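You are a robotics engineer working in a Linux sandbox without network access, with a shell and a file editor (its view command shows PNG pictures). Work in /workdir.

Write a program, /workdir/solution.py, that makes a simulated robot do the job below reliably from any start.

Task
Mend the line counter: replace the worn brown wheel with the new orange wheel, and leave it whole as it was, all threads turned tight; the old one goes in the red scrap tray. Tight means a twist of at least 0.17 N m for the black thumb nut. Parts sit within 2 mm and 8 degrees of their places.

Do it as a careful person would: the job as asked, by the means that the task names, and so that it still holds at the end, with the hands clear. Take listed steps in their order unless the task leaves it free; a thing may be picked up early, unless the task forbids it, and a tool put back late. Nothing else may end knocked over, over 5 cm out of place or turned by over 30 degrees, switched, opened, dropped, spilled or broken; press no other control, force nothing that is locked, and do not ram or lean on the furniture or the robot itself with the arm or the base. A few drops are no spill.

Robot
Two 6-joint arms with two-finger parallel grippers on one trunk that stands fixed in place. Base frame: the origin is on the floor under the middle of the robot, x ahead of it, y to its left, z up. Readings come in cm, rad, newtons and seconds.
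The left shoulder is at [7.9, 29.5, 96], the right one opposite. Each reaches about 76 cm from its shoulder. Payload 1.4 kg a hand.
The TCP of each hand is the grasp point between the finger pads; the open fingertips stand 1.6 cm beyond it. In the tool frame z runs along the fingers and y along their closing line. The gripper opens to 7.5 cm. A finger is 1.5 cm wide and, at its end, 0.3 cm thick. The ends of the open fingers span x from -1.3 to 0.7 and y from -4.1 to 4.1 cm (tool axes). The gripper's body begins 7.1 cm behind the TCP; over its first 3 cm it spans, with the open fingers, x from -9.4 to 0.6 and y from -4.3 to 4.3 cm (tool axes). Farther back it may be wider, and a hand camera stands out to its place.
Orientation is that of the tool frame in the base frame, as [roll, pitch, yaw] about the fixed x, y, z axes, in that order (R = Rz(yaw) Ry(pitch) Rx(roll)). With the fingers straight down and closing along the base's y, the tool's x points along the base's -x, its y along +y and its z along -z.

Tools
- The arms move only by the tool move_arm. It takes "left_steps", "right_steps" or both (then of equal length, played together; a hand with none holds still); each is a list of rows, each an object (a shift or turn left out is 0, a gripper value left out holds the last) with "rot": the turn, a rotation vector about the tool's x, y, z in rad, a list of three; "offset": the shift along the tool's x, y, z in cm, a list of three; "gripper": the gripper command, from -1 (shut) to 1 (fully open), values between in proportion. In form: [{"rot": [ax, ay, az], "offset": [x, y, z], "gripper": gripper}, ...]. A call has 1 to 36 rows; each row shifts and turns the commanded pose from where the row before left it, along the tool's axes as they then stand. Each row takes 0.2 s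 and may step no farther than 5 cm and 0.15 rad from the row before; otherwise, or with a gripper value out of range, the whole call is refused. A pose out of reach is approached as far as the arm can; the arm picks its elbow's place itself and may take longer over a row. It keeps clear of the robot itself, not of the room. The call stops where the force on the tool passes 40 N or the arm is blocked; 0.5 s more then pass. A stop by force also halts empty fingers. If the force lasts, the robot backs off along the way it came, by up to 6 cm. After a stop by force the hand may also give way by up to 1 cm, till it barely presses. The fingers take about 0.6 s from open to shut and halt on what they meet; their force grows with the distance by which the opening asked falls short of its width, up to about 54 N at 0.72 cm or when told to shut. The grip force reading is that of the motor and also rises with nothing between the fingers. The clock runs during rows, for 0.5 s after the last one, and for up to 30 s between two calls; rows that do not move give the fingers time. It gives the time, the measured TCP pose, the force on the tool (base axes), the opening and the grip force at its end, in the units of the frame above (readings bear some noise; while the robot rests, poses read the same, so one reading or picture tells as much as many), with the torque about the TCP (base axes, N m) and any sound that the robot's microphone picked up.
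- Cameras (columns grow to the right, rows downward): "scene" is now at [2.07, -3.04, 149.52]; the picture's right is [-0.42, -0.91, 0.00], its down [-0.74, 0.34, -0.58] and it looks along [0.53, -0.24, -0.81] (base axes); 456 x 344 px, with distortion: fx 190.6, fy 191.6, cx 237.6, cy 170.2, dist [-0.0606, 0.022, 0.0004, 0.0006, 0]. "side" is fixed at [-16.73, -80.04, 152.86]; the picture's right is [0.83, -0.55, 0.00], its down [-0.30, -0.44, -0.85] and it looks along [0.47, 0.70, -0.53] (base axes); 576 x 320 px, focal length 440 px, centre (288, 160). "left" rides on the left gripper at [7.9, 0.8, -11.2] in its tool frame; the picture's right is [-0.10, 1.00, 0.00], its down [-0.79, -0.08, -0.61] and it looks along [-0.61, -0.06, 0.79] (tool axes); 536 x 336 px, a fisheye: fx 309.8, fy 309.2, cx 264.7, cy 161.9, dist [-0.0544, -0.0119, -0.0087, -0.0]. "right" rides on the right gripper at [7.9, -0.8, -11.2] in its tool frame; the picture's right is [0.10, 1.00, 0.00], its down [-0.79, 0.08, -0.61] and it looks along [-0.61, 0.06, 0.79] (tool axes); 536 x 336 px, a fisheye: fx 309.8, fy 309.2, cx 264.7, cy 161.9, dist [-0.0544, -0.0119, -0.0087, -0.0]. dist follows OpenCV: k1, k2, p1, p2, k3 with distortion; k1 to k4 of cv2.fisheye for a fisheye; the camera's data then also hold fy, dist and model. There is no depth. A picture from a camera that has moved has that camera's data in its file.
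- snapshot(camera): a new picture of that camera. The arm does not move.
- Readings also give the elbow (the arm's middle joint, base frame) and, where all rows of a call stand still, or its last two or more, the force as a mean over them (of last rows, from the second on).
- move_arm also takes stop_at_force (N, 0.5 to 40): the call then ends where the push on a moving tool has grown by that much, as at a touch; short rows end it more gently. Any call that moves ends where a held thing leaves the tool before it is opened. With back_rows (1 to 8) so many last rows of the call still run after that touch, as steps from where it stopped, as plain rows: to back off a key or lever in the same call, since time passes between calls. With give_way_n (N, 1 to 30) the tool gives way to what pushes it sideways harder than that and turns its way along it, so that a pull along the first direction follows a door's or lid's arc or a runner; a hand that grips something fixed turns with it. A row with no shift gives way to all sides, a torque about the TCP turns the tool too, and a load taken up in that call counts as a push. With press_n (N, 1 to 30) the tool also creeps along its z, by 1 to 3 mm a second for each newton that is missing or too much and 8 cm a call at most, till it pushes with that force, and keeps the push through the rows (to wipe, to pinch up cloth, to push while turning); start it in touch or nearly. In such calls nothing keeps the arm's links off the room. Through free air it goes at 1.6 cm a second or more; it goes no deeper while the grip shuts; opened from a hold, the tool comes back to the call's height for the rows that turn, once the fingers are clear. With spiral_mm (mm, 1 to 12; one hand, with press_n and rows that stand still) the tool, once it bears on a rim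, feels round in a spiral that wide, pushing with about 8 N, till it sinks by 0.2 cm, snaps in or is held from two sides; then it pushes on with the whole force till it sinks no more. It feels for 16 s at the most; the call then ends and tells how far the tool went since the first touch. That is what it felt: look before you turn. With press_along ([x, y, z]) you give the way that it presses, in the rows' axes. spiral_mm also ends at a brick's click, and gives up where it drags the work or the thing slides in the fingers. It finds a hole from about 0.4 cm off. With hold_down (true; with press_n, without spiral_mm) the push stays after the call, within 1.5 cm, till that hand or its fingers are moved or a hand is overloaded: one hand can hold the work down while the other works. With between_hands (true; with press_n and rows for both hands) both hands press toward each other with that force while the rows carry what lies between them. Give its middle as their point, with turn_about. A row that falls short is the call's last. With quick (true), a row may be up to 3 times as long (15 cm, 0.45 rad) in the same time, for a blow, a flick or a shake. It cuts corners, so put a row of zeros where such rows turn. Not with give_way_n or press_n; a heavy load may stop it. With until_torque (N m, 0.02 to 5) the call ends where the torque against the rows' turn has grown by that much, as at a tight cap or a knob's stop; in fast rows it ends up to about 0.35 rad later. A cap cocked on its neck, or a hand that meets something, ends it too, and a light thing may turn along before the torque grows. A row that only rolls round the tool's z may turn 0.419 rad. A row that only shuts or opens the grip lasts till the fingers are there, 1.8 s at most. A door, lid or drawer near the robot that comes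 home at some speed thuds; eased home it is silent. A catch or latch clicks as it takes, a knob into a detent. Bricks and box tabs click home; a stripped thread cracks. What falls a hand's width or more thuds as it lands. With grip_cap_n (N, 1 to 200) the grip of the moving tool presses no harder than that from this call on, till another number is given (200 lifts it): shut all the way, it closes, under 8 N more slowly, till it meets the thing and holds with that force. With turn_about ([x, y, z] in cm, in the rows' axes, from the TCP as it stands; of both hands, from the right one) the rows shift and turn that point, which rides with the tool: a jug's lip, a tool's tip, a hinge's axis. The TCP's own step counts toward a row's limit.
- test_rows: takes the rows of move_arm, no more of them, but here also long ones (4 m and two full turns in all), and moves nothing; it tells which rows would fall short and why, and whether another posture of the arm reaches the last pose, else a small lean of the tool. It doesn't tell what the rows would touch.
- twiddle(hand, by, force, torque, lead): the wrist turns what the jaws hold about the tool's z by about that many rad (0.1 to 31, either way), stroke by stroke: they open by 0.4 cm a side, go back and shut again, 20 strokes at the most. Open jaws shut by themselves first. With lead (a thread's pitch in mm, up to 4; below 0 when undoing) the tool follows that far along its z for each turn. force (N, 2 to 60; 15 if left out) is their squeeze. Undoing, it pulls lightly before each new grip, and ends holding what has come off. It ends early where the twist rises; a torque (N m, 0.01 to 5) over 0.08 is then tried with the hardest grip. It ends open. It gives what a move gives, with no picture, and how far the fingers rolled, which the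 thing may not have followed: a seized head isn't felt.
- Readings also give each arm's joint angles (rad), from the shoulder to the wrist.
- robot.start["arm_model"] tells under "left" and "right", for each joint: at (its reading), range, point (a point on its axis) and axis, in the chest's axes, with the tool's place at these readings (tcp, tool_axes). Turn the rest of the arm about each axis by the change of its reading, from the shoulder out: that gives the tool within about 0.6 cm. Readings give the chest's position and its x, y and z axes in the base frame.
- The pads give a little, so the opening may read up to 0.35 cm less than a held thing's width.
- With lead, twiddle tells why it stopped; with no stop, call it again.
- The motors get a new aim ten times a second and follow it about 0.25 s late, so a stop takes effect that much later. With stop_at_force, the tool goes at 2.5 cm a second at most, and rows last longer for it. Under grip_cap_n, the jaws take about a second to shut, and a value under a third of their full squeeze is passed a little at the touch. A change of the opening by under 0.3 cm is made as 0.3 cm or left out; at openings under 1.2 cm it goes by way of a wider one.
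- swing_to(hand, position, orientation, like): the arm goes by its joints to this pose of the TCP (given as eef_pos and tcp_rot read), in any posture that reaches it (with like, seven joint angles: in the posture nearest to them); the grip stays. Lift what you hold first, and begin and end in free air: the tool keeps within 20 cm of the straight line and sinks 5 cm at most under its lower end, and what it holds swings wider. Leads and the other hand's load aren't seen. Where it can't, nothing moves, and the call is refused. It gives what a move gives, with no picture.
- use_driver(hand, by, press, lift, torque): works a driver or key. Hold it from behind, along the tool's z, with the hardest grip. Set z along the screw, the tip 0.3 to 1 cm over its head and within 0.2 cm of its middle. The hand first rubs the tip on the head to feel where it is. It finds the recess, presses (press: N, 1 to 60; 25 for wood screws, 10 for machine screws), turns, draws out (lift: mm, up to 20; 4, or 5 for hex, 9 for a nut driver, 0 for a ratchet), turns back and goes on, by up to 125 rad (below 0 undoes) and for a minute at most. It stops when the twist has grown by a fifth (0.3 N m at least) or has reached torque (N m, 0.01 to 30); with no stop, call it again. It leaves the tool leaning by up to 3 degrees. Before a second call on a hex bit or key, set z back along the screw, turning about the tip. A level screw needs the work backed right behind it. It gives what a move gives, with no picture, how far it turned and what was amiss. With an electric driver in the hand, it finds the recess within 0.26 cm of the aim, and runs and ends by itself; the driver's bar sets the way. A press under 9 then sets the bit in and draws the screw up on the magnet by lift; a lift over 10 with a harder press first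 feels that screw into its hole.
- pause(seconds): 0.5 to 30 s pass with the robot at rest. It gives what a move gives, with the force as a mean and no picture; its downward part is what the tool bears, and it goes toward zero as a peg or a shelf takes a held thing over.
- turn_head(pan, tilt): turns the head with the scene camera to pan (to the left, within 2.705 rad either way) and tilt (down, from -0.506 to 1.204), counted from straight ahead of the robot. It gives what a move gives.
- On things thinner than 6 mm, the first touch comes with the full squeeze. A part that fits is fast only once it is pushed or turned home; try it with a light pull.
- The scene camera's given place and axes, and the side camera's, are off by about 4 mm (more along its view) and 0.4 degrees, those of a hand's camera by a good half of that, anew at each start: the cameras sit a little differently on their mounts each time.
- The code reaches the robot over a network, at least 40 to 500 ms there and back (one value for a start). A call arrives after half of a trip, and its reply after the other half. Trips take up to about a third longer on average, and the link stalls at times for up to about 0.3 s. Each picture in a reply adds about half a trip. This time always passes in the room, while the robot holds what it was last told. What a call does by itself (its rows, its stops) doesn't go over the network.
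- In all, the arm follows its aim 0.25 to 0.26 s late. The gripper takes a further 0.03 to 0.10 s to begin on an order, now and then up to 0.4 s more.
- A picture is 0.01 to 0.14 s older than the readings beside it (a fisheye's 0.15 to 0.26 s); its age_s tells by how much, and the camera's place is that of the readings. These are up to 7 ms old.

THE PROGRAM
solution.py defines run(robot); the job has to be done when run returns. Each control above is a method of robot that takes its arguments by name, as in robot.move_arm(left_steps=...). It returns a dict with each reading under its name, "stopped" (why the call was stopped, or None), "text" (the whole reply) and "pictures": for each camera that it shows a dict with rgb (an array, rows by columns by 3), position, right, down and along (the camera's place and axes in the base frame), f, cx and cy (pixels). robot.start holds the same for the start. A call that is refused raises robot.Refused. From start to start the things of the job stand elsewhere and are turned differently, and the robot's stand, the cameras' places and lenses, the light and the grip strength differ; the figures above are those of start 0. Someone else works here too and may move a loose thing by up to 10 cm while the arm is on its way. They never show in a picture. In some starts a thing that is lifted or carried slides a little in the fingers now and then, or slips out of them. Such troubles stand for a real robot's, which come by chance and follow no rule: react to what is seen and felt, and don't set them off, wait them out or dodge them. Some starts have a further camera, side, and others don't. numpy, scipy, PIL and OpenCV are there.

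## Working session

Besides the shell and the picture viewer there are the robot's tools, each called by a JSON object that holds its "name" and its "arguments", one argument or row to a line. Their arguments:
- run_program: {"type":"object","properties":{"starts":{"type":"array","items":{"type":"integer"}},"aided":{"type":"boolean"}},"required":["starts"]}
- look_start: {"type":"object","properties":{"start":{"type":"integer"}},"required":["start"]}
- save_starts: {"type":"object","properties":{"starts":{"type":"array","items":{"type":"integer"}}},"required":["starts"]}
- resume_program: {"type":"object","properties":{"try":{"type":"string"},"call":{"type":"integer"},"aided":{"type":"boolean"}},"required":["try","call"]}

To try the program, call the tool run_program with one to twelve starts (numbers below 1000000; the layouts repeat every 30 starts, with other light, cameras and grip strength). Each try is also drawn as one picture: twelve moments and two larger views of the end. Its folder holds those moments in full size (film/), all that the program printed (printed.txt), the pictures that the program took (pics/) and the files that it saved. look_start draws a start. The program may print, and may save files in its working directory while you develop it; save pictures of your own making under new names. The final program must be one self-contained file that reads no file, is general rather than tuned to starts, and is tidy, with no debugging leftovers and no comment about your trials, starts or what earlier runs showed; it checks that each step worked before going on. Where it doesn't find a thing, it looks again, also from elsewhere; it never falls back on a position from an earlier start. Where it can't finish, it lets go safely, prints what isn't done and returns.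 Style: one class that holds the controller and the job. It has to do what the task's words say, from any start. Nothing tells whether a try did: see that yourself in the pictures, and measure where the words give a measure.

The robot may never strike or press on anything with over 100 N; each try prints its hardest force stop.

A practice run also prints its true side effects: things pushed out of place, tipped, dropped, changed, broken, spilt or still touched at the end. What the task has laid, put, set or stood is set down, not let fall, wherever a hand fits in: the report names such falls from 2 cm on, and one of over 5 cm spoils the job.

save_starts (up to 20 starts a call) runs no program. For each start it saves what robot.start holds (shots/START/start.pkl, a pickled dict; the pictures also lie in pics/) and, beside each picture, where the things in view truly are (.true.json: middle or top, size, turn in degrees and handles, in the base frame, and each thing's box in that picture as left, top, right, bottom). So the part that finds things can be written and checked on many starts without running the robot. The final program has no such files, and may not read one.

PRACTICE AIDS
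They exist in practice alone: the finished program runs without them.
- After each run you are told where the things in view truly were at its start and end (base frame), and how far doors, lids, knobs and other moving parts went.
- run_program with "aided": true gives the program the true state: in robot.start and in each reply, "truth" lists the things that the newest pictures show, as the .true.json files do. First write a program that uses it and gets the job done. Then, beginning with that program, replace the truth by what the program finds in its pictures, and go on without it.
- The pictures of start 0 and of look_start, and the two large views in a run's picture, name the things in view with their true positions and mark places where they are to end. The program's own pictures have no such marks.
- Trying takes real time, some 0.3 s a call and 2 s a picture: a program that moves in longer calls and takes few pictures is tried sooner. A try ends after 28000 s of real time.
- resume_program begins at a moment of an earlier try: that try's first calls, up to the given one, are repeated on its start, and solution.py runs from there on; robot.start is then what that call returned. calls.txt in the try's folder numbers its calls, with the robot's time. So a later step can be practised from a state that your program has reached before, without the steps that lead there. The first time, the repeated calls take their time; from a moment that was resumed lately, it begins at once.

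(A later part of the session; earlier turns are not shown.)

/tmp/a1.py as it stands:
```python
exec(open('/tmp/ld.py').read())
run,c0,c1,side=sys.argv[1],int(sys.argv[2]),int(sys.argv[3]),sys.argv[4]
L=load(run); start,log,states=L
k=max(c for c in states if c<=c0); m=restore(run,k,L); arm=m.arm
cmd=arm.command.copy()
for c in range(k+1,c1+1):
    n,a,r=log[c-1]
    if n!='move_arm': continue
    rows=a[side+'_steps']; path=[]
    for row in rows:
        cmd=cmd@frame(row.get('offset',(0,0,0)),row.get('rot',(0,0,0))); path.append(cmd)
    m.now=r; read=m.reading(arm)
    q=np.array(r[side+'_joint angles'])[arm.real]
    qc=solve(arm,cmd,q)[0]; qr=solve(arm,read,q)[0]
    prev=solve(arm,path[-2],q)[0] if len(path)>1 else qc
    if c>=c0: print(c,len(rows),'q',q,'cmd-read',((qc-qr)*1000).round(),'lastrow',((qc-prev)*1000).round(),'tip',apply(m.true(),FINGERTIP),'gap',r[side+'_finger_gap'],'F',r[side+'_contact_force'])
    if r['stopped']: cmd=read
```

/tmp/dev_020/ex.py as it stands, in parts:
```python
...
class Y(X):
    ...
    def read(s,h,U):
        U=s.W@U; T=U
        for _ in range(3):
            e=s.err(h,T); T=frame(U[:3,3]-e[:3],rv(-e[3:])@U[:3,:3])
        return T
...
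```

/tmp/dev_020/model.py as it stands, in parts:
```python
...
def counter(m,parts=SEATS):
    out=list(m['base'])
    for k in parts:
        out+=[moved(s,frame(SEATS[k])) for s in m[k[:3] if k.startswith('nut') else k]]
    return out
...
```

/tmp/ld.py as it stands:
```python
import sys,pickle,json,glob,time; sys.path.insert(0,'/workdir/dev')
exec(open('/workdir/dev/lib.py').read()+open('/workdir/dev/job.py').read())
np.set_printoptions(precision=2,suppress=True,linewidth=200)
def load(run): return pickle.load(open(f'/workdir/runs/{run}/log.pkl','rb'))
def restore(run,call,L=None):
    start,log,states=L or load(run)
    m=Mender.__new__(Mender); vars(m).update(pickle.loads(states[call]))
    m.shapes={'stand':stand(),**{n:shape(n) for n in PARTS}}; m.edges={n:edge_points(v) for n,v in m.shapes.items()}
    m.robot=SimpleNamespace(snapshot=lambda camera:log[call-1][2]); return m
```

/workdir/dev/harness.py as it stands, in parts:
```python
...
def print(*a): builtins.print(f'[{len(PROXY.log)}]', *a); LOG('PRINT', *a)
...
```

```bash
cd /workdir && cp -r dev /tmp/dev_022 && for r in runs/022_*; do echo "$r calls $(tail -1 $r/dbg.txt | cut -d' ' -f1,2) arrivedF $(grep -c 'arrived False' $r/dbg.txt) / $(grep -c 'arrived' $r/dbg.txt)"; done; grep -v -E "sight|look good" runs/022_start13/dbg.txt | sed -n 1,110p | cut -c1-210
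```

```text
runs/022_start13 calls 524 956 arrivedF 1 / 14
runs/022_start18 calls 712 1272 arrivedF 5 / 84
runs/022_start19 calls 947 1525 arrivedF 24 / 110
runs/022_start21 calls 671 1245 arrivedF 3 / 68
runs/022_start23 calls 693 1448 arrivedF 1 / 68
runs/022_start24 calls 638 1224 arrivedF 5 / 66
runs/022_start25 calls 733 1390 arrivedF 4 / 84
runs/022_start26 calls 635 1042 arrivedF 2 / 70
runs/022_start29 calls 611 1040 arrivedF 0 / 64
runs/022_start36 calls 855 1508 arrivedF 11 / 107
runs/022_start44 calls 1331 2064 arrivedF 19 / 65
runs/022_start67 calls 737 1330 arrivedF 4 / 78
4 6 counter [51.25 10. 74.] -0.0 {'tray': ([-3.02, -17.94]), 'new wheel': ([-7.3, 15.3])}
4 6 MARK ===== 0 left nut -> table
4 6 plan ('left', 'tilt 15', ([0., 0., -100., 90.]), 'cost 1.0') to [-14.8 16. 0.] 1.3s
7 10 mount [2.43 -0.93 -2.19 -0.2 0.02 0.09]
17 35 settle 3 miss [0.27 -0.35 0.59] bias [1.68 -0.19 2.23]
18 36 glide miss [0.2 -0.62 0.6] F [0.8, 0.3, 0.8]
19 38 glide miss [2.61 -1.2 3.92] F [-5.2, 1.5, -0.1]
20 39 glide miss [-0.54 -0.03 0.42] F [-0.7, 1.3, 1.2]
20 39 arrived True [0.58 0.03 -0.39]
22 43 stroke [-0.28 0.06 0.07] M [-0.09, -0.07, -0.1] grip 2.35 56.8 true (([0. , 5.8, 6.6]), 102.0, 0)
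25 48 stroke [0.15 -0.03 0.31] M [0.06, -0.04, 0.01] grip 4.05 0.1 true (([0. , 5.8, 6.6]), 102.0, 0)
25 48 arrived False [1.47 -0.28 3.09]
28 54 settle 3 miss [-1.1 0. -0.38] bias [0.59 -0.4 -0.06]
29 56 glide miss [0.32 -0.44 1.53] F [-0.2, -0.8, 1.2]
30 58 glide miss [-1.05 -0.21 -0.06] F [0.2, -0.6, 2.2]
31 59 glide miss [-0.42 -0.22 0.05] F [-0.6, 0.3, 1.3]
31 59 arrived True [0.43 0.22 -0.04]
33 63 stroke [-0.25 -0.02 0.01] M [-0.15, 0.17, -0.08] grip 2.35 57.3 true (([0. , 5.8, 6.7]), -68.0, 0)
36 68 stroke [0.07 0.02 0.07] M [0.06, -0.03, 0.07] grip 4.05 0.0 true (([0. , 5.8, 6.7]), -68.0, 0)
36 68 arrived True [-0.19 0.42 -1.16]
38 72 stroke [-0.26 0.12 0.06] M [-0.09, -0.59, -0.1] grip 2.35 56.9 true (([0. , 5.8, 6.8]), 123.0, 0)
41 77 stroke [0.09 -0.01 0.12] M [0.03, -0.02, 0.02] grip 4.05 0.1 true (([0. , 5.8, 6.8]), 123.0, 0)
41 77 arrived True [0.13 -0.18 0.01]
43 81 stroke [-0.27 0.06 0.04] M [-0.11, -0.67, -0.09] grip 2.38 56.8 true (([0. , 5.8, 6.8]), -46.0, 0)
46 86 stroke [0.04 -0.07 0.11] M [0.01, -0.05, 0.04] grip 3.98 0.0 true (([0. , 5.8, 6.8]), -46.0, 0)
46 86 arrived True [-0.42 -0.62 -0.09]
48 90 stroke [-0.28 0.09 0.03] M [-0.13, -0.45, -0.06] grip 2.35 57.0 true (([0. , 5.8, 6.9]), 146.0, 0)
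51 95 stroke [0.04 -0.08 0.05] M [0.0, -0.03, 0.0] grip 4.05 0.0 true (([0. , 5.8, 6.9]), 147.0, 0)
51 95 arrived True [-0.18 -0.37 -0.64]
53 99 stroke [-0.23 0.04 0.06] M [-0.15, -0.32, -0.06] grip 2.35 57.0 true (([0. , 5.8, 6.9]), -23.0, 0)
56 104 stroke [-0.01 0.01 0.01] M [0.02, -0.09, 0.04] grip 4.05 0.0 true (([0. , 5.8, 6.9]), -23.0, 0)
56 104 arrived True [-0.58 0.74 -0.67]
58 108 stroke [-0.29 0.09 0.08] M [-0.01, -0.06, -0.09] grip 2.35 58.0 true (([0. , 5.8, 7.]), 168.0, 0)
61 112 stroke [0.11 -0.1 0.1] M [-0.01, 0.0, 0.04] grip 4.05 0.1 true (([0. , 5.8, 7.]), 168.0, 0)
61 112 arrived True [1.04 -0.79 0.62]
63 117 stroke [-0.21 0.08 0.11] M [-0.06, -0.12, -0.04] grip 2.38 57.1 true (([0. , 5.8, 7.]), -1.0, 0)
66 122 stroke [0.04 -0.04 0.05] M [0.04, -0.06, 0.05] grip 3.98 0.2 true (([0. , 5.8, 7.]), -1.0, 0)
66 122 arrived True [-0.31 0.33 -0.19]
68 126 stroke [-0.28 0.06 0.1] M [-0.09, -0.11, -0.08] grip 2.35 57.2 true (([0. , 5.8, 7.1]), -169.0, 0)
71 130 stroke [0.02 0.06 0.06] M [0.03, -0.03, 0.04] grip 4.05 0.1 true (([0. , 5.8, 7.1]), -168.0, 0)
71 130 arrived True [-0.28 1.05 0.05]
73 134 stroke [-0.25 0.04 0.08] M [-0.06, 0.02, -0.1] grip 2.35 57.4 true (([0. , 5.8, 7.1]), 22.0, 0)
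76 139 stroke [0.03 -0.09 0.04] M [-0.02, -0.01, 0.04] grip 4.05 0.1 true (([0. , 5.8, 7.1]), 22.0, 0)
76 139 arrived True [-0.01 -1.07 -0.22]
78 143 stroke [-0.24 0.09 0.1] M [-0.1, -0.08, -0.12] grip 2.35 56.7 true (([0. , 5.8, 7.2]), -147.0, 0)
81 148 stroke [-0.03 -0.07 0.09] M [0.03, -0.06, 0.03] grip 4.05 0.1 true (([0. , 5.8, 7.2]), -147.0, 0)
81 148 arrived True [-0.59 -0.23 0.42]
83 153 stroke [0.08 -0.2 0.81] M [0.04, 0.06, -0.05] grip 2.38 56.8 true (([0.2, 5.6, 8.]), 44.0, 1)
85 155 glide miss [4.29 -2.91 5.54] F [4.2, -1.4, -0.1] load [-0.44 6.1 7.84] true (([-0.3, 5.7, 7.8]), 43.0, 2)
88 160 stroke [0.07 -0.01 0.16] M [0.02, -0.04, 0.03] grip 3.98 0.1 true (([-0.8, 5.9, 7.]), 56.0, 48)
88 160 arrived True [0.82 0.52 0.87]
89 161 PRINT Trying again: the fingers missed the left nut.
93 169 plan ('left', 'tilt 20', ([0., 0.]), 'cost 0.0') to [-14.8 16. 0.] 0.1s
105 186 plan ('left', 'tilt 20', ([-60., 0.]), 'cost 1.3') to [-14.8 16. 0.] 1.7s
115 205 plan ('left', 'tilt 20', ([-60., 0.]), 'cost 1.4') to [-14.8 16. 0.] 2.2s
125 225 plan ('left', 'tilt 20', ([-60., 0.]), 'cost 1.4') to [-14.8 16. 0.] 2.0s
135 245 PRINT Trying again: the left nut does not stay where it was seen.
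145 259 plan ('left', 'tilt 20', ([-60., 0.]), 'cost 1.3') to [-14.8 16. 0.] 2.1s
155 279 plan ('left', 'tilt 20', ([-60., 0.]), 'cost 1.3') to [-14.8 16. 0.] 2.4s
161 292 plan ('left', 'tilt 20', ([0., 0.]), 'cost 0.1') to [-14.8 16. 0.] 0.1s
169 304 plan ('left', 'tilt 20', ([-60., 0.]), 'cost 1.3') to [-14.8 16. 0.] 1.8s
179 323 PRINT Trying again: the left nut does not stay where it was seen.
189 337 plan ('left', 'tilt 20', ([-60., 0.]), 'cost 1.2') to [-14.8 16. 0.] 2.7s
199 358 plan ('left', 'tilt 20', ([-60., 0.]), 'cost 1.3') to [-14.8 16. 0.] 2.0s
209 378 plan ('left', 'tilt 20', ([-60., 0.]), 'cost 1.4') to [-14.8 16. 0.] 2.2s
219 398 plan ('left', 'tilt 20', ([-60., 0.]), 'cost 1.3') to [-14.8 16. 0.] 2.3s
229 418 PRINT Trying again: the left nut does not stay where it was seen.
239 432 plan ('left', 'tilt 20', ([-60., 0.]), 'cost 1.4') to [-14.8 16. 0.] 2.1s
249 452 plan ('left', 'tilt 20', ([-60., 0.]), 'cost 1.3') to [-14.8 16. 0.] 2.0s
259 472 plan ('left', 'tilt 20', ([-60., 0.]), 'cost 1.2') to [-14.8 16. 0.] 2.0s
269 491 plan ('left', 'tilt 20', ([-60., 0.]), 'cost 1.4') to [-14.8 16. 0.] 2.4s
279 511 PRINT Trying again: the left nut does not stay where it was seen.
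289 526 plan ('left', 'tilt 20', ([-60., 0.]), 'cost 1.4') to [-14.8 16. 0.] 2.1s
299 545 plan ('left', 'tilt 20', ([-60., 0.]), 'cost 1.3') to [-14.8 16. 0.] 1.4s
309 564 plan ('left', 'tilt 20', ([-60., 0.]), 'cost 1.3') to [-14.8 16. 0.] 1.6s
319 583 plan ('left', 'tilt 20', ([-60., 0.]), 'cost 1.2') to [-14.8 16. 0.] 2.0s
329 602 PRINT Trying again: the left nut does not stay where it was seen.
339 617 plan ('left', 'tilt 20', ([-60., 0.]), 'cost 1.2') to [-14.8 16. 0.] 1.8s
349 636 plan ('left', 'tilt 20', ([-60., 0.]), 'cost 1.4') to [-14.8 16. 0.] 1.6s
359 655 plan ('left', 'tilt 20', ([-60., 0.]), 'cost 1.3') to [-14.8 16. 0.] 1.9s
363 665 plan ('left', 'tilt 20', ([0., 0.]), 'cost 0.0') to [-14.8 16. 0.] 0.1s
371 676 PRINT Trying again: the left nut does not stay where it was seen.
381 690 plan ('left', 'tilt 20', ([-60., 0.]), 'cost 1.2') to [-14.8 16. 0.] 1.9s
391 710 plan ('left', 'tilt 20', ([-60., 0.]), 'cost 1.4') to [-14.8 16. 0.] 1.7s
401 729 plan ('left', 'tilt 20', ([-60., 0.]), 'cost 1.3') to [-14.8 16. 0.] 2.2s
411 748 plan ('left', 'tilt 20', ([-60., 0.]), 'cost 1.4') to [-14.8 16. 0.] 2.0s
421 768 PRINT Trying again: the left nut does not stay where it was seen.
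431 782 plan ('left', 'tilt 20', ([-60., 0.]), 'cost 1.3') to [-14.8 16. 0.] 2.2s
441 802 plan ('left', 'tilt 20', ([-60., 0.]), 'cost 1.3') to [-14.8 16. 0.] 1.6s
451 821 plan ('left', 'tilt 20', ([-60., 0.]), 'cost 1.3') to [-14.8 16. 0.] 1.9s
461 841 plan ('left', 'tilt 20', ([-60., 0.]), 'cost 1.3') to [-14.8 16. 0.] 1.8s
471 860 PRINT Trying again: the left nut does not stay where it was seen.
481 874 plan ('left', 'tilt 20', ([-60., 0.]), 'cost 1.2') to [-14.8 16. 0.] 1.7s
491 893 plan ('left', 'tilt 20', ([-60., 0.]), 'cost 1.2') to [-14.8 16. 0.] 1.2s
501 912 plan ('left', 'tilt 20', ([-60., 0.]), 'cost 1.4') to [-14.8 16. 0.] 1.5s
511 930 plan ('left', 'tilt 20', ([-60., 0.]), 'cost 1.3') to [-14.8 16. 0.] 1.9s
521 950 PRINT Trying again: the left nut does not stay where it was seen.
521 950 PRINT Giving up: the left nut could not be brought to the table. Not done: left nut to the table, right nut to the table, bridge to the table, gear to the table, spacer to the table, old wheel to the tr
524 956 MARK END
```

```bash
cd /workdir && grep -n -E "MARK|PRINT|STOPPED" runs/022_start44/dbg.txt | cut -c1-160 | head -30; awk '$1>=470 && $1<=560' runs/022_start44/dbg.txt | grep -v -E "sight|look good" | cut -c1-200 | head -100
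```

```text
2:4 5 MARK ===== 0 left nut -> table
71:118 216 MARK ===== 1 right nut -> table
150:251 415 MARK ===== 2 bridge -> table
164:272 448 MARK ===== 3 gear -> table
188:301 493 MARK ===== 4 spacer -> table
207:326 531 MARK ===== 5 old wheel -> tray
234:364 601 MARK ===== 6 new wheel -> seat
257:393 656 MARK ===== 7 spacer -> seat
297:445 749 MARK ===== 8 gear -> seat
319:472 795 MARK ===== 9 bridge -> seat
340:500 845 MARK ===== 10 left nut -> seat
369:544 940 STOPPED stopped in row 4 (left hand): the force on the tool passed its limit at 53 N (the readings are from after the
370:544 940 PRINT Trying again: the hand ran into something.
418:622 1089 STOPPED stopped in row 4 (left hand): the force on the tool passed its limit at 58 N (the readings are from after the
419:622 1089 PRINT Trying again: the hand ran into something.
603:862 1332 PRINT Trying again: the fingers missed the left nut.
643:908 1411 PRINT Trying again: the fingers missed the left nut.
700:978 1516 PRINT Trying again: the left nut does not stay where it was seen.
752:1048 1625 PRINT Trying again: the left nut does not stay where it was seen.
807:1118 1732 PRINT Trying again: the left nut does not stay where it was seen.
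867:1188 1841 PRINT Trying again: the left nut does not stay where it was seen.
923:1258 1948 PRINT Trying again: the left nut does not stay where it was seen.
979:1328 2057 PRINT Trying again: the left nut does not stay where it was seen.
980:1328 2057 PRINT Giving up: the left nut could not be brought to the seat. Not done: left nut to the seat, right nut to the seat
981:1331 2064 MARK END
472 795 MARK ===== 9 bridge -> seat
472 795 plan ('left', 'tilt 20', ([-0., 0.]), 'cost 0.0') to [0. 0. 5.6] 0.0s
477 805 settle 3 miss [-0.18 -0.74 -1.66] bias [2.45 -2.76 1.58]
478 807 glide miss [-0.28 0.53 -3.17] F [0.0, 0.3, 1.2]
479 808 glide miss [1.45 -0.48 -0.14] F [0.5, 0.8, 1.9]
480 810 glide miss [2.27 -1.18 0.39] F [-3.4, 3.3, 1.6]
480 810 arrived True [-2.21 1.24 -0.68]
489 828 settle 5 miss [0.74 -0.67 -0.71] bias [3.97 -0.76 4.98]
492 834 settle 2 miss [0.25 0.03 -0.11] bias [4.64 -1.74 5.96]
493 836 glide miss [0.27 0.27 -0.12] F [-3.7, 1.3, -0.5] load [-0.07 -0.02 7.96] true (([0., 0., 8.]), -90.0, 1)
494 837 glide miss [-0.5 0.38 -1.03] F [0.9, -0.8, -0.3] load [0.01 -0.03 7.75] true (([0. , 0. , 7.8]), -90.0, 1)
495 839 glide miss [0.3 0.22 1.45] F [1.0, -0.4, -0.5] load [-0.07 -0.02 6.71] true (([0. , 0. , 6.8]), -90.0, 1)
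496 841 glide miss [-0.05 -0.2 -3.9] F [3.1, -3.0, 4.4] load [-0.03 0.02 5.55] true (([0. , 0. , 5.6]), -90.0, 1)
500 845 MARK ===== 10 left nut -> seat
500 845 plan ('left', 'tilt 20', ([0., 0., -100., 80.]), 'cost 0.5') to [0. 5.8 6.6] 0.5s
507 861 settle 5 miss [-0.78 1.5 -1.95] bias [2.3 -1.09 0.1]
508 863 glide miss [1.23 0.19 0.07] F [-2.2, 1.2, 2.2]
509 864 glide miss [3.59 -2.08 3.5] F [-3.8, 4.2, 1.2]
510 866 glide miss [3.06 -1.58 1.01] F [-1.4, 1.4, 0.9]
510 866 arrived True [-3. 1.6 -1.22]
514 874 KEY left hand out of reach, approached as far as the arm can row 17 (row 17: joint 4 at its end (1 is at the shoulder); short by 1.9 cm and 0.07 rad)
520 888 settle 5 miss [-3.26 -0.53 -1.37] bias [-12.58 6.37 2.86]
525 898 settle 4 miss [-0.62 -0.25 0.64] bias [-15.89 6.61 2.15]
526 900 glide miss [3.73 -2.76 -0.13] F [3.0, -2.0, 0.1] load [-0.33 6.01 8.05] true (([-0.3, 5.9, 8.]), -15.0, 2)
527 902 glide miss [9.52 -5.26 -2.12] F [-0.1, -0.1, -0.7] load [-0.91 6.29 7.93] true (([-0.8, 6.1, 7.9]), -15.0, 1)
528 904 glide miss [15.1 -7.66 -4.59] F [6.2, -2.3, 2.0] load [-1.48 6.56 7.38] true (([-1.3, 6.4, 7.4]), -15.0, 1)
534 916 settle 5 miss [11.04 0.32 2.05] bias [0.91 -3.88 1.1]
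536 918 KEY left hand out of reach, approached as far as the arm can row 2 (row 2: the arm can't take that pose from this posture; short by 1.0 cm and 0.035 rad)
540 926 settle 5 miss [-25.04 13.6 -0.94] bias [-15.89 12.92 -2.68]
541 933 glide miss [7.52 -9.59 0.33] F [0.0, -0.3, -1.1] load [0.76 6.01 8.01] true (([0.7, 5.8, 8.]), -16.0, 4)
542 935 glide miss [15.68 -14.47 1.86] F [7.3, -3.8, 2.0] load [-0.05 6.49 7.55] true (([0. , 6.2, 7.5]), -16.0, 3)
543 938 glide miss [-30.19 8.1 0.88] F [-1.8, -0.1, -0.6] load [4.57 4.22 6.98] true (([4.4, 4.2, 6.9]), -16.0, 12)
544 940 STOPPED stopped in row 4 (left hand): the force on the tool passed its limit at 53 N (the readings are from after the
544 940 PRINT Trying again: the hand ran into something.
549 951 glide miss [23.8 -17.22 -4.65] F [0.1, -0.7, 5.7] load [-12.77 -9.09 -0.06] true (([-12.7, -9.1, 0.]), -95.0, 1)
555 958 plan ('left', 'tilt 20', ([0., 0., -100., 80.]), 'cost 0.5') to [0. 5.8 6.6] 0.6s
```

```bash
cd /workdir && awk '$1>=500 && $1<=545' runs/022_start44/dbg.txt | grep -E "sight|look good" | cut -c1-200; python3 /tmp/a1.py 022_start44 512 544 left | cut -c1-230; python3 - <<'E'
exec(open('/tmp/ld.py').read())
m=restore('022_start44',500); print(m.arm.limits, m.counter[:3,3])
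E
```

```text
500 845 look good 0.97 share 0.15 n 101 tip [0.78 -0.49 12.36] moved [-0.07 -0.52 0.5]
500 845 sight bridge good 1.00 share 0.84 n 305 [0.03 0.01 5.58] moved [0.33 0.11 -0.21] rot [-0.1 -0.1 -0.1] true (([0. , 0. , 5.6]), -90.0, 0)
502 849 look good 0.88 share 0.45 n 300 tip [-10.29 -10.45 5.29] moved [1.62 1.03 0.41]
502 849 sight left nut good 1.00 share 1.00 n 58 [-10.62 -10.61 -0.01] moved [-0.38 -0.55 -0.1] rot [-0. 0.2 -3.3] true (([-10.6, -10.6, 0.]), -94.0, 0)
512 867 look good 0.88 share 0.37 n 246 tip [-10.92 -10.5 0.4] moved [0.01 -0.37 0.29]
512 867 sight left nut good 1.00 share 0.58 n 39 [-10.61 -10.52 0.01] moved [0.13 -0.05 0.18] rot [0. 0. -0.2] true (([-10.6, -10.5, 0.]), -94.0, 0)
521 888 look good 0.99 share 0.25 n 340 tip [0.36 5.33 8.86] moved [0.99 -1.55 -0.93]
521 888 sight left nut good 1.00 share 0.58 n 39 [0.45 5.63 8.47] moved [0.07 0.36 -0.1] rot [-3.6 -1.4 80.3] true (([0.4, 5.6, 8.5]), -15.0, 3)
529 904 look good 0.98 share 0.24 n 337 tip [-1.44 6.11 7.77] moved [1.04 -1.27 0.15]
529 904 sight left nut good 1.00 share 0.58 n 39 [-1.36 6.41 7.4] moved [0.01 -0.06 -0.45] rot [-0.8 -0.1 80.7] true (([-1.3, 6.4, 7.4]), -15.0, 1)
535 916 look good 0.98 share 0.27 n 366 tip [0.35 4.68 8.49] moved [0. -0.17 -0.35]
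535 916 sight left nut good 1.00 share 0.60 n 40 [0.45 5.01 8.07] moved [0.07 0.53 -0.28] rot [-2.2 -1.1 80.2] true (([0.4, 4.9, 8.1]), -15.0, 2)
513 11 q [0.79 0.89 0.99 1.08 1.75 0.84] cmd-read [ -2.  -9. -11.  -3.   3.  -3.] lastrow [ -0.  -4. -30.  36.  -1.  -1.] tip [-10.88 -10.57  11.2 ] gap 2.38 F [-5.1, 3.8, -2.9]
514 21 q [0.43 1.23 0.31 1.54 1.82 1.85] cmd-read [-13.  23.  17.   0.  26.  52.] lastrow [0. 0. 0. 0. 0. 0.] tip [ 3.38  2.81 11.85] gap 2.38 F [0.3, -0.6, 0.7]
516 4 q [0.42 1.21 0.46 1.53 1.84 1.9 ] cmd-read [-20.  37.   6.  10.  26.  62.] lastrow [-4.  3. 49.  0.  2. 12.] tip [1.67 4.58 8.94] gap 2.38 F [1.9, -1.1, 0.1]
517 10 q [0.42 1.22 0.44 1.55 1.84 1.9 ] cmd-read [-16.  29.  21.   0.  22.  56.] lastrow [0. 0. 0. 0. 0. 0.] tip [1.62 4.57 9.21] gap 2.38 F [-0.4, 0.2, 0.0]
518 10 q [0.41 1.15 0.6  1.46 1.84 1.9 ] cmd-read [-16.  19.  11.  26.  22.  56.] lastrow [0. 0. 0. 0. 0. 0.] tip [1.04 5.01 8.24] gap 2.38 F [-3.3, 1.4, -0.3]
519 10 q [0.41 1.11 0.67 1.43 1.84 1.9 ] cmd-read [-15.  13.  16.  24.  21.  56.] lastrow [0. 0. 0. 0. 0. 0.] tip [0.64 5.34 8.47] gap 2.38 F [-3.4, 1.4, -1.0]
520 10 q [0.41 1.08 0.73 1.41 1.84 1.9 ] cmd-read [-13.  20.  12.  23.  20.  52.] lastrow [0. 0. 0. 0. 0. 0.] tip [0.26 5.48 8.96] gap 2.38 F [-2.3, 1.1, -1.4]
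522 10 q [0.41 1.06 0.76 1.4  1.84 1.9 ] cmd-read [-13.  18.  11.  24.  23.  53.] lastrow [0. 0. 0. 0. 0. 0.] tip [0.06 5.47 8.81] gap 2.38 F [-2.6, 2.1, -0.8]
523 10 q [0.42 1.05 0.78 1.38 1.84 1.9 ] cmd-read [-13.  21.   6.  31.  21.  56.] lastrow [0. 0. 0. 0. 0. 0.] tip [-0.01  5.47  8.9 ] gap 2.38 F [0.8, -0.6, -0.7]
524 10 q [0.41 1.04 0.79 1.38 1.84 1.9 ] cmd-read [-12.  22.  13.  25.  18.  57.] lastrow [0. 0. 0. 0. 0. 0.] tip [-0.02  5.57  9.13] gap 2.38 F [0.3, -0.2, 0.6]
525 10 q [0.41 1.04 0.81 1.37 1.84 1.9 ] cmd-read [-12.  23.   5.  33.  18.  55.] lastrow [0. 0. 0. 0. 0. 0.] tip [-0.06  5.55  8.83] gap 2.38 F [-4.2, 2.0, 0.4]
526 4 q [0.41 1.03 0.82 1.37 1.84 1.91] cmd-read [-13.  15.  10.  40.  23.  58.] lastrow [0. 0. 0. 0. 0. 0.] tip [-0.48  5.83  8.5 ] gap 2.38 F [3.0, -2.0, 0.1]
527 4 q [0.41 1.03 0.83 1.39 1.84 1.91] cmd-read [-12.  18.  16.  31.  21.  57.] lastrow [0. 0. 0. 0. 0. 0.] tip [-1.06  6.11  8.39] gap 2.38 F [-0.1, -0.1, -0.7]
528 7 q [0.41 1.03 0.87 1.38 1.84 1.91] cmd-read [-12.  25.  17.  42.  16.  54.] lastrow [0. 0. 0. 0. 0. 0.] tip [-1.62  6.36  7.83] gap 2.38 F [6.2, -2.3, 2.0]
530 3 q [0.42 1.05 0.79 1.17 1.84 1.91] cmd-read [-11.  49. -27.  40.  37.  39.] lastrow [  1. -15.  18. -96.   7.  -4.] tip [4.81 3.31 9.24] gap 2.38 F [-6.0, 4.1, -0.3]
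531 11 q [0.42 1.02 0.84 1.39 1.84 1.9 ] cmd-read [-11.  21.   7.  27.  20.  60.] lastrow [0. 0. 0. 0. 0. 0.] tip [-1.21  5.99  8.76] gap 2.38 F [-2.6, 2.4, -0.4]
532 10 q [0.42 1.05 0.76 1.42 1.84 1.91] cmd-read [-11.  37.   1.  36.  17.  54.] lastrow [0. 0. 0. 0. 0. 0.] tip [-0.47  5.5   9.34] gap 2.38 F [0.1, 0.7, -0.1]
533 10 q [0.43 1.11 0.68 1.45 1.84 1.91] cmd-read [-10.  26.   8.  31.  17.  53.] lastrow [0. 0. 0. 0. 0. 0.] tip [-0.11  5.22  8.56] gap 2.38 F [-1.4, 0.3, 0.3]
534 10 q [0.43 1.14 0.61 1.48 1.84 1.91] cmd-read [-14.  32.  -9.  43.  17.  52.] lastrow [0. 0. 0. 0. 0. 0.] tip [0.24 4.85 8.56] gap 2.38 F [-1.2, 0.5, 0.1]
536 11 q [0.43 1.27 0.32 1.47 1.85 1.92] cmd-read [ -23.  104. -114.   61.   18.   34.] lastrow [0. 0. 0. 0. 0. 0.] tip [5.1  2.72 9.82] gap 2.38 F [1.4, -1.1, 0.1]
538 10 q [0.43 1.19 0.52 1.37 1.85 1.92] cmd-read [ -23.  113. -147.   79.   20.   35.] lastrow [0. 0. 0. 0. 0. 0.] tip [4.58 2.83 9.09] gap 2.38 F [-5.9, 2.8, -1.5]
539 10 q [0.43 1.13 0.65 1.29 1.85 1.91] cmd-read [-21.  75. -86.  54.  20.  41.] lastrow [0. 0. 0. 0. 0. 0.] tip [4.18 3.3  8.61] gap 2.38 F [9.4, -4.7, 0.6]
540 10 q [0.43 1.09 0.72 1.26 1.85 1.91] cmd-read [-23.  61. -50.  34.  19.  37.] lastrow [0. 0. 0. 0. 0. 0.] tip [3.86 3.6  9.03] gap 2.38 F [4.4, -3.3, 0.8]
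541 30 q [0.41 1.03 0.83 1.32 1.84 1.88] cmd-read [-23.  56. -26.  23.  13.  38.] lastrow [0. 0. 0. 0. 0. 0.] tip [0.6  5.83 8.41] gap 2.38 F [0.0, -0.3, -1.1]
542 6 q [0.41 1.01 0.89 1.31 1.84 1.88] cmd-read [-18.  67. -25.  56.  13.  41.] lastrow [0. 0. 0. 0. 0. 0.] tip [-0.19  6.3   7.95] gap 2.38 F [7.3, -3.8, 2.0]
543 11 q [0.41 1.08 0.8  1.17 1.84 1.89] cmd-read [-23.  65. -21.   6.  24.  37.] lastrow [0. 0. 0. 0. 0. 0.] tip [4.38 4.06 7.37] gap 2.38 F [-1.8, -0.1, -0.6]
544 21 q [0.39 1.14 0.92 0.9  1.83 1.74] cmd-read [  -87.   608.  -140.   217.  -615. -3046.] lastrow [  -7.   18.  -34.   29.  -26. -175.] tip [6.44 4.3  2.14] gap 2.38 F [4.3, -0.9, 3.0]
[[-2.58 -1.54  0.03 -1.54  0.03 -2.06]
 [ 3.02  2.06  3.05  1.54  3.11  2.06]] [51.65  5.2  74.  ]
```

```bash
cd /workdir && python3 - <<'E'
exec(open('/tmp/ld.py').read())
L=load('022_start44'); start,log,states=L
for c in (513,514,515,516,535,536,537,538):
    n,a,r=log[c-1]
    print(c,n,{k:v for k,v in a.items() if 'steps' not in k},r.get('left_eef_pos'),r.get('left_tcp_rot'),r.get('left_joint angles'),[ (k,v) for k,v in r.items() if 'reach' in k])
    if c in(516,): print(a['left_steps'])
E
grep -c "out of reach" runs/02[0-2]_*/dbg.txt | grep -v ":0"
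```

```text
513 move_arm {} [40.32, -5.4, 86.47] [-3.119, 0.255, -3.081] [0.794, 0.89, 0.0, 0.986, 1.079, 1.747, 0.836] []
514 move_arm {} [54.93, 7.64, 87.01] [-3.018, 0.22, -1.695] [0.428, 1.232, 0.0, 0.311, 1.545, 1.817, 1.854] [('left hand out of reach, approached as far as the arm can', 'row 17 (row 17: joint 4 at its end (1 is at the shoulder); short by 1.9 cm and 0.07 rad)')]
515 swing_to {'hand': 'left', 'position': [54.93, 7.64, 87.01], 'orientation': [-3.018, 0.22, -1.695], 'like': [0.428, 1.232, 0.0, 0.311, 1.545, 1.817, 1.854]} [54.83, 7.65, 86.91] [-3.021, 0.222, -1.697] [0.429, 1.23, 0.0, 0.318, 1.543, 1.817, 1.855] []
516 move_arm {} [53.35, 9.3, 84.15] [-3.11, 0.274, -1.663] [0.421, 1.211, 0.0, 0.461, 1.527, 1.84, 1.901] []
[{'offset': [-0.54, 0.11, 0.47], 'rot': [-0.017, -0.0208, -0.0188]}, {'offset': [-0.27, 0.71, 0.75], 'rot': [-0.0316, -0.0162, -0.0053]}, {'offset': [-0.23, 0.61, 0.79], 'rot': [-0.0286, -0.0145, -0.0062]}, {'offset': [-0.08, 0.71, 1.42], 'rot': [-0.0387, -0.0172, -0.0033]}]
535 snapshot {'camera': 'left'} None None None []
536 move_arm {} [56.58, 7.54, 84.9] [-2.963, 0.237, -1.62] [0.431, 1.272, 0.0, 0.319, 1.468, 1.855, 1.92] [('left hand out of reach, approached as far as the arm can', "row 2 (row 2: the arm can't take that pose from this posture; short by 1.0 cm and 0.035 rad)")]
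537 swing_to {'hand': 'left', 'position': [56.58, 7.54, 84.9], 'orientation': [-2.963, 0.237, -1.62], 'like': [0.431, 1.272, 0.0, 0.319, 1.468, 1.855, 1.92]} [56.55, 7.52, 84.79] [-2.965, 0.237, -1.62] [0.431, 1.272, 0.0, 0.325, 1.464, 1.854, 1.92] []
538 move_arm {} [56.06, 7.64, 84.18] [-2.974, 0.239, -1.622] [0.431, 1.19, 0.0, 0.515, 1.367, 1.854, 1.922] []
runs/022_start23/dbg.txt:14
runs/022_start44/dbg.txt:107
```

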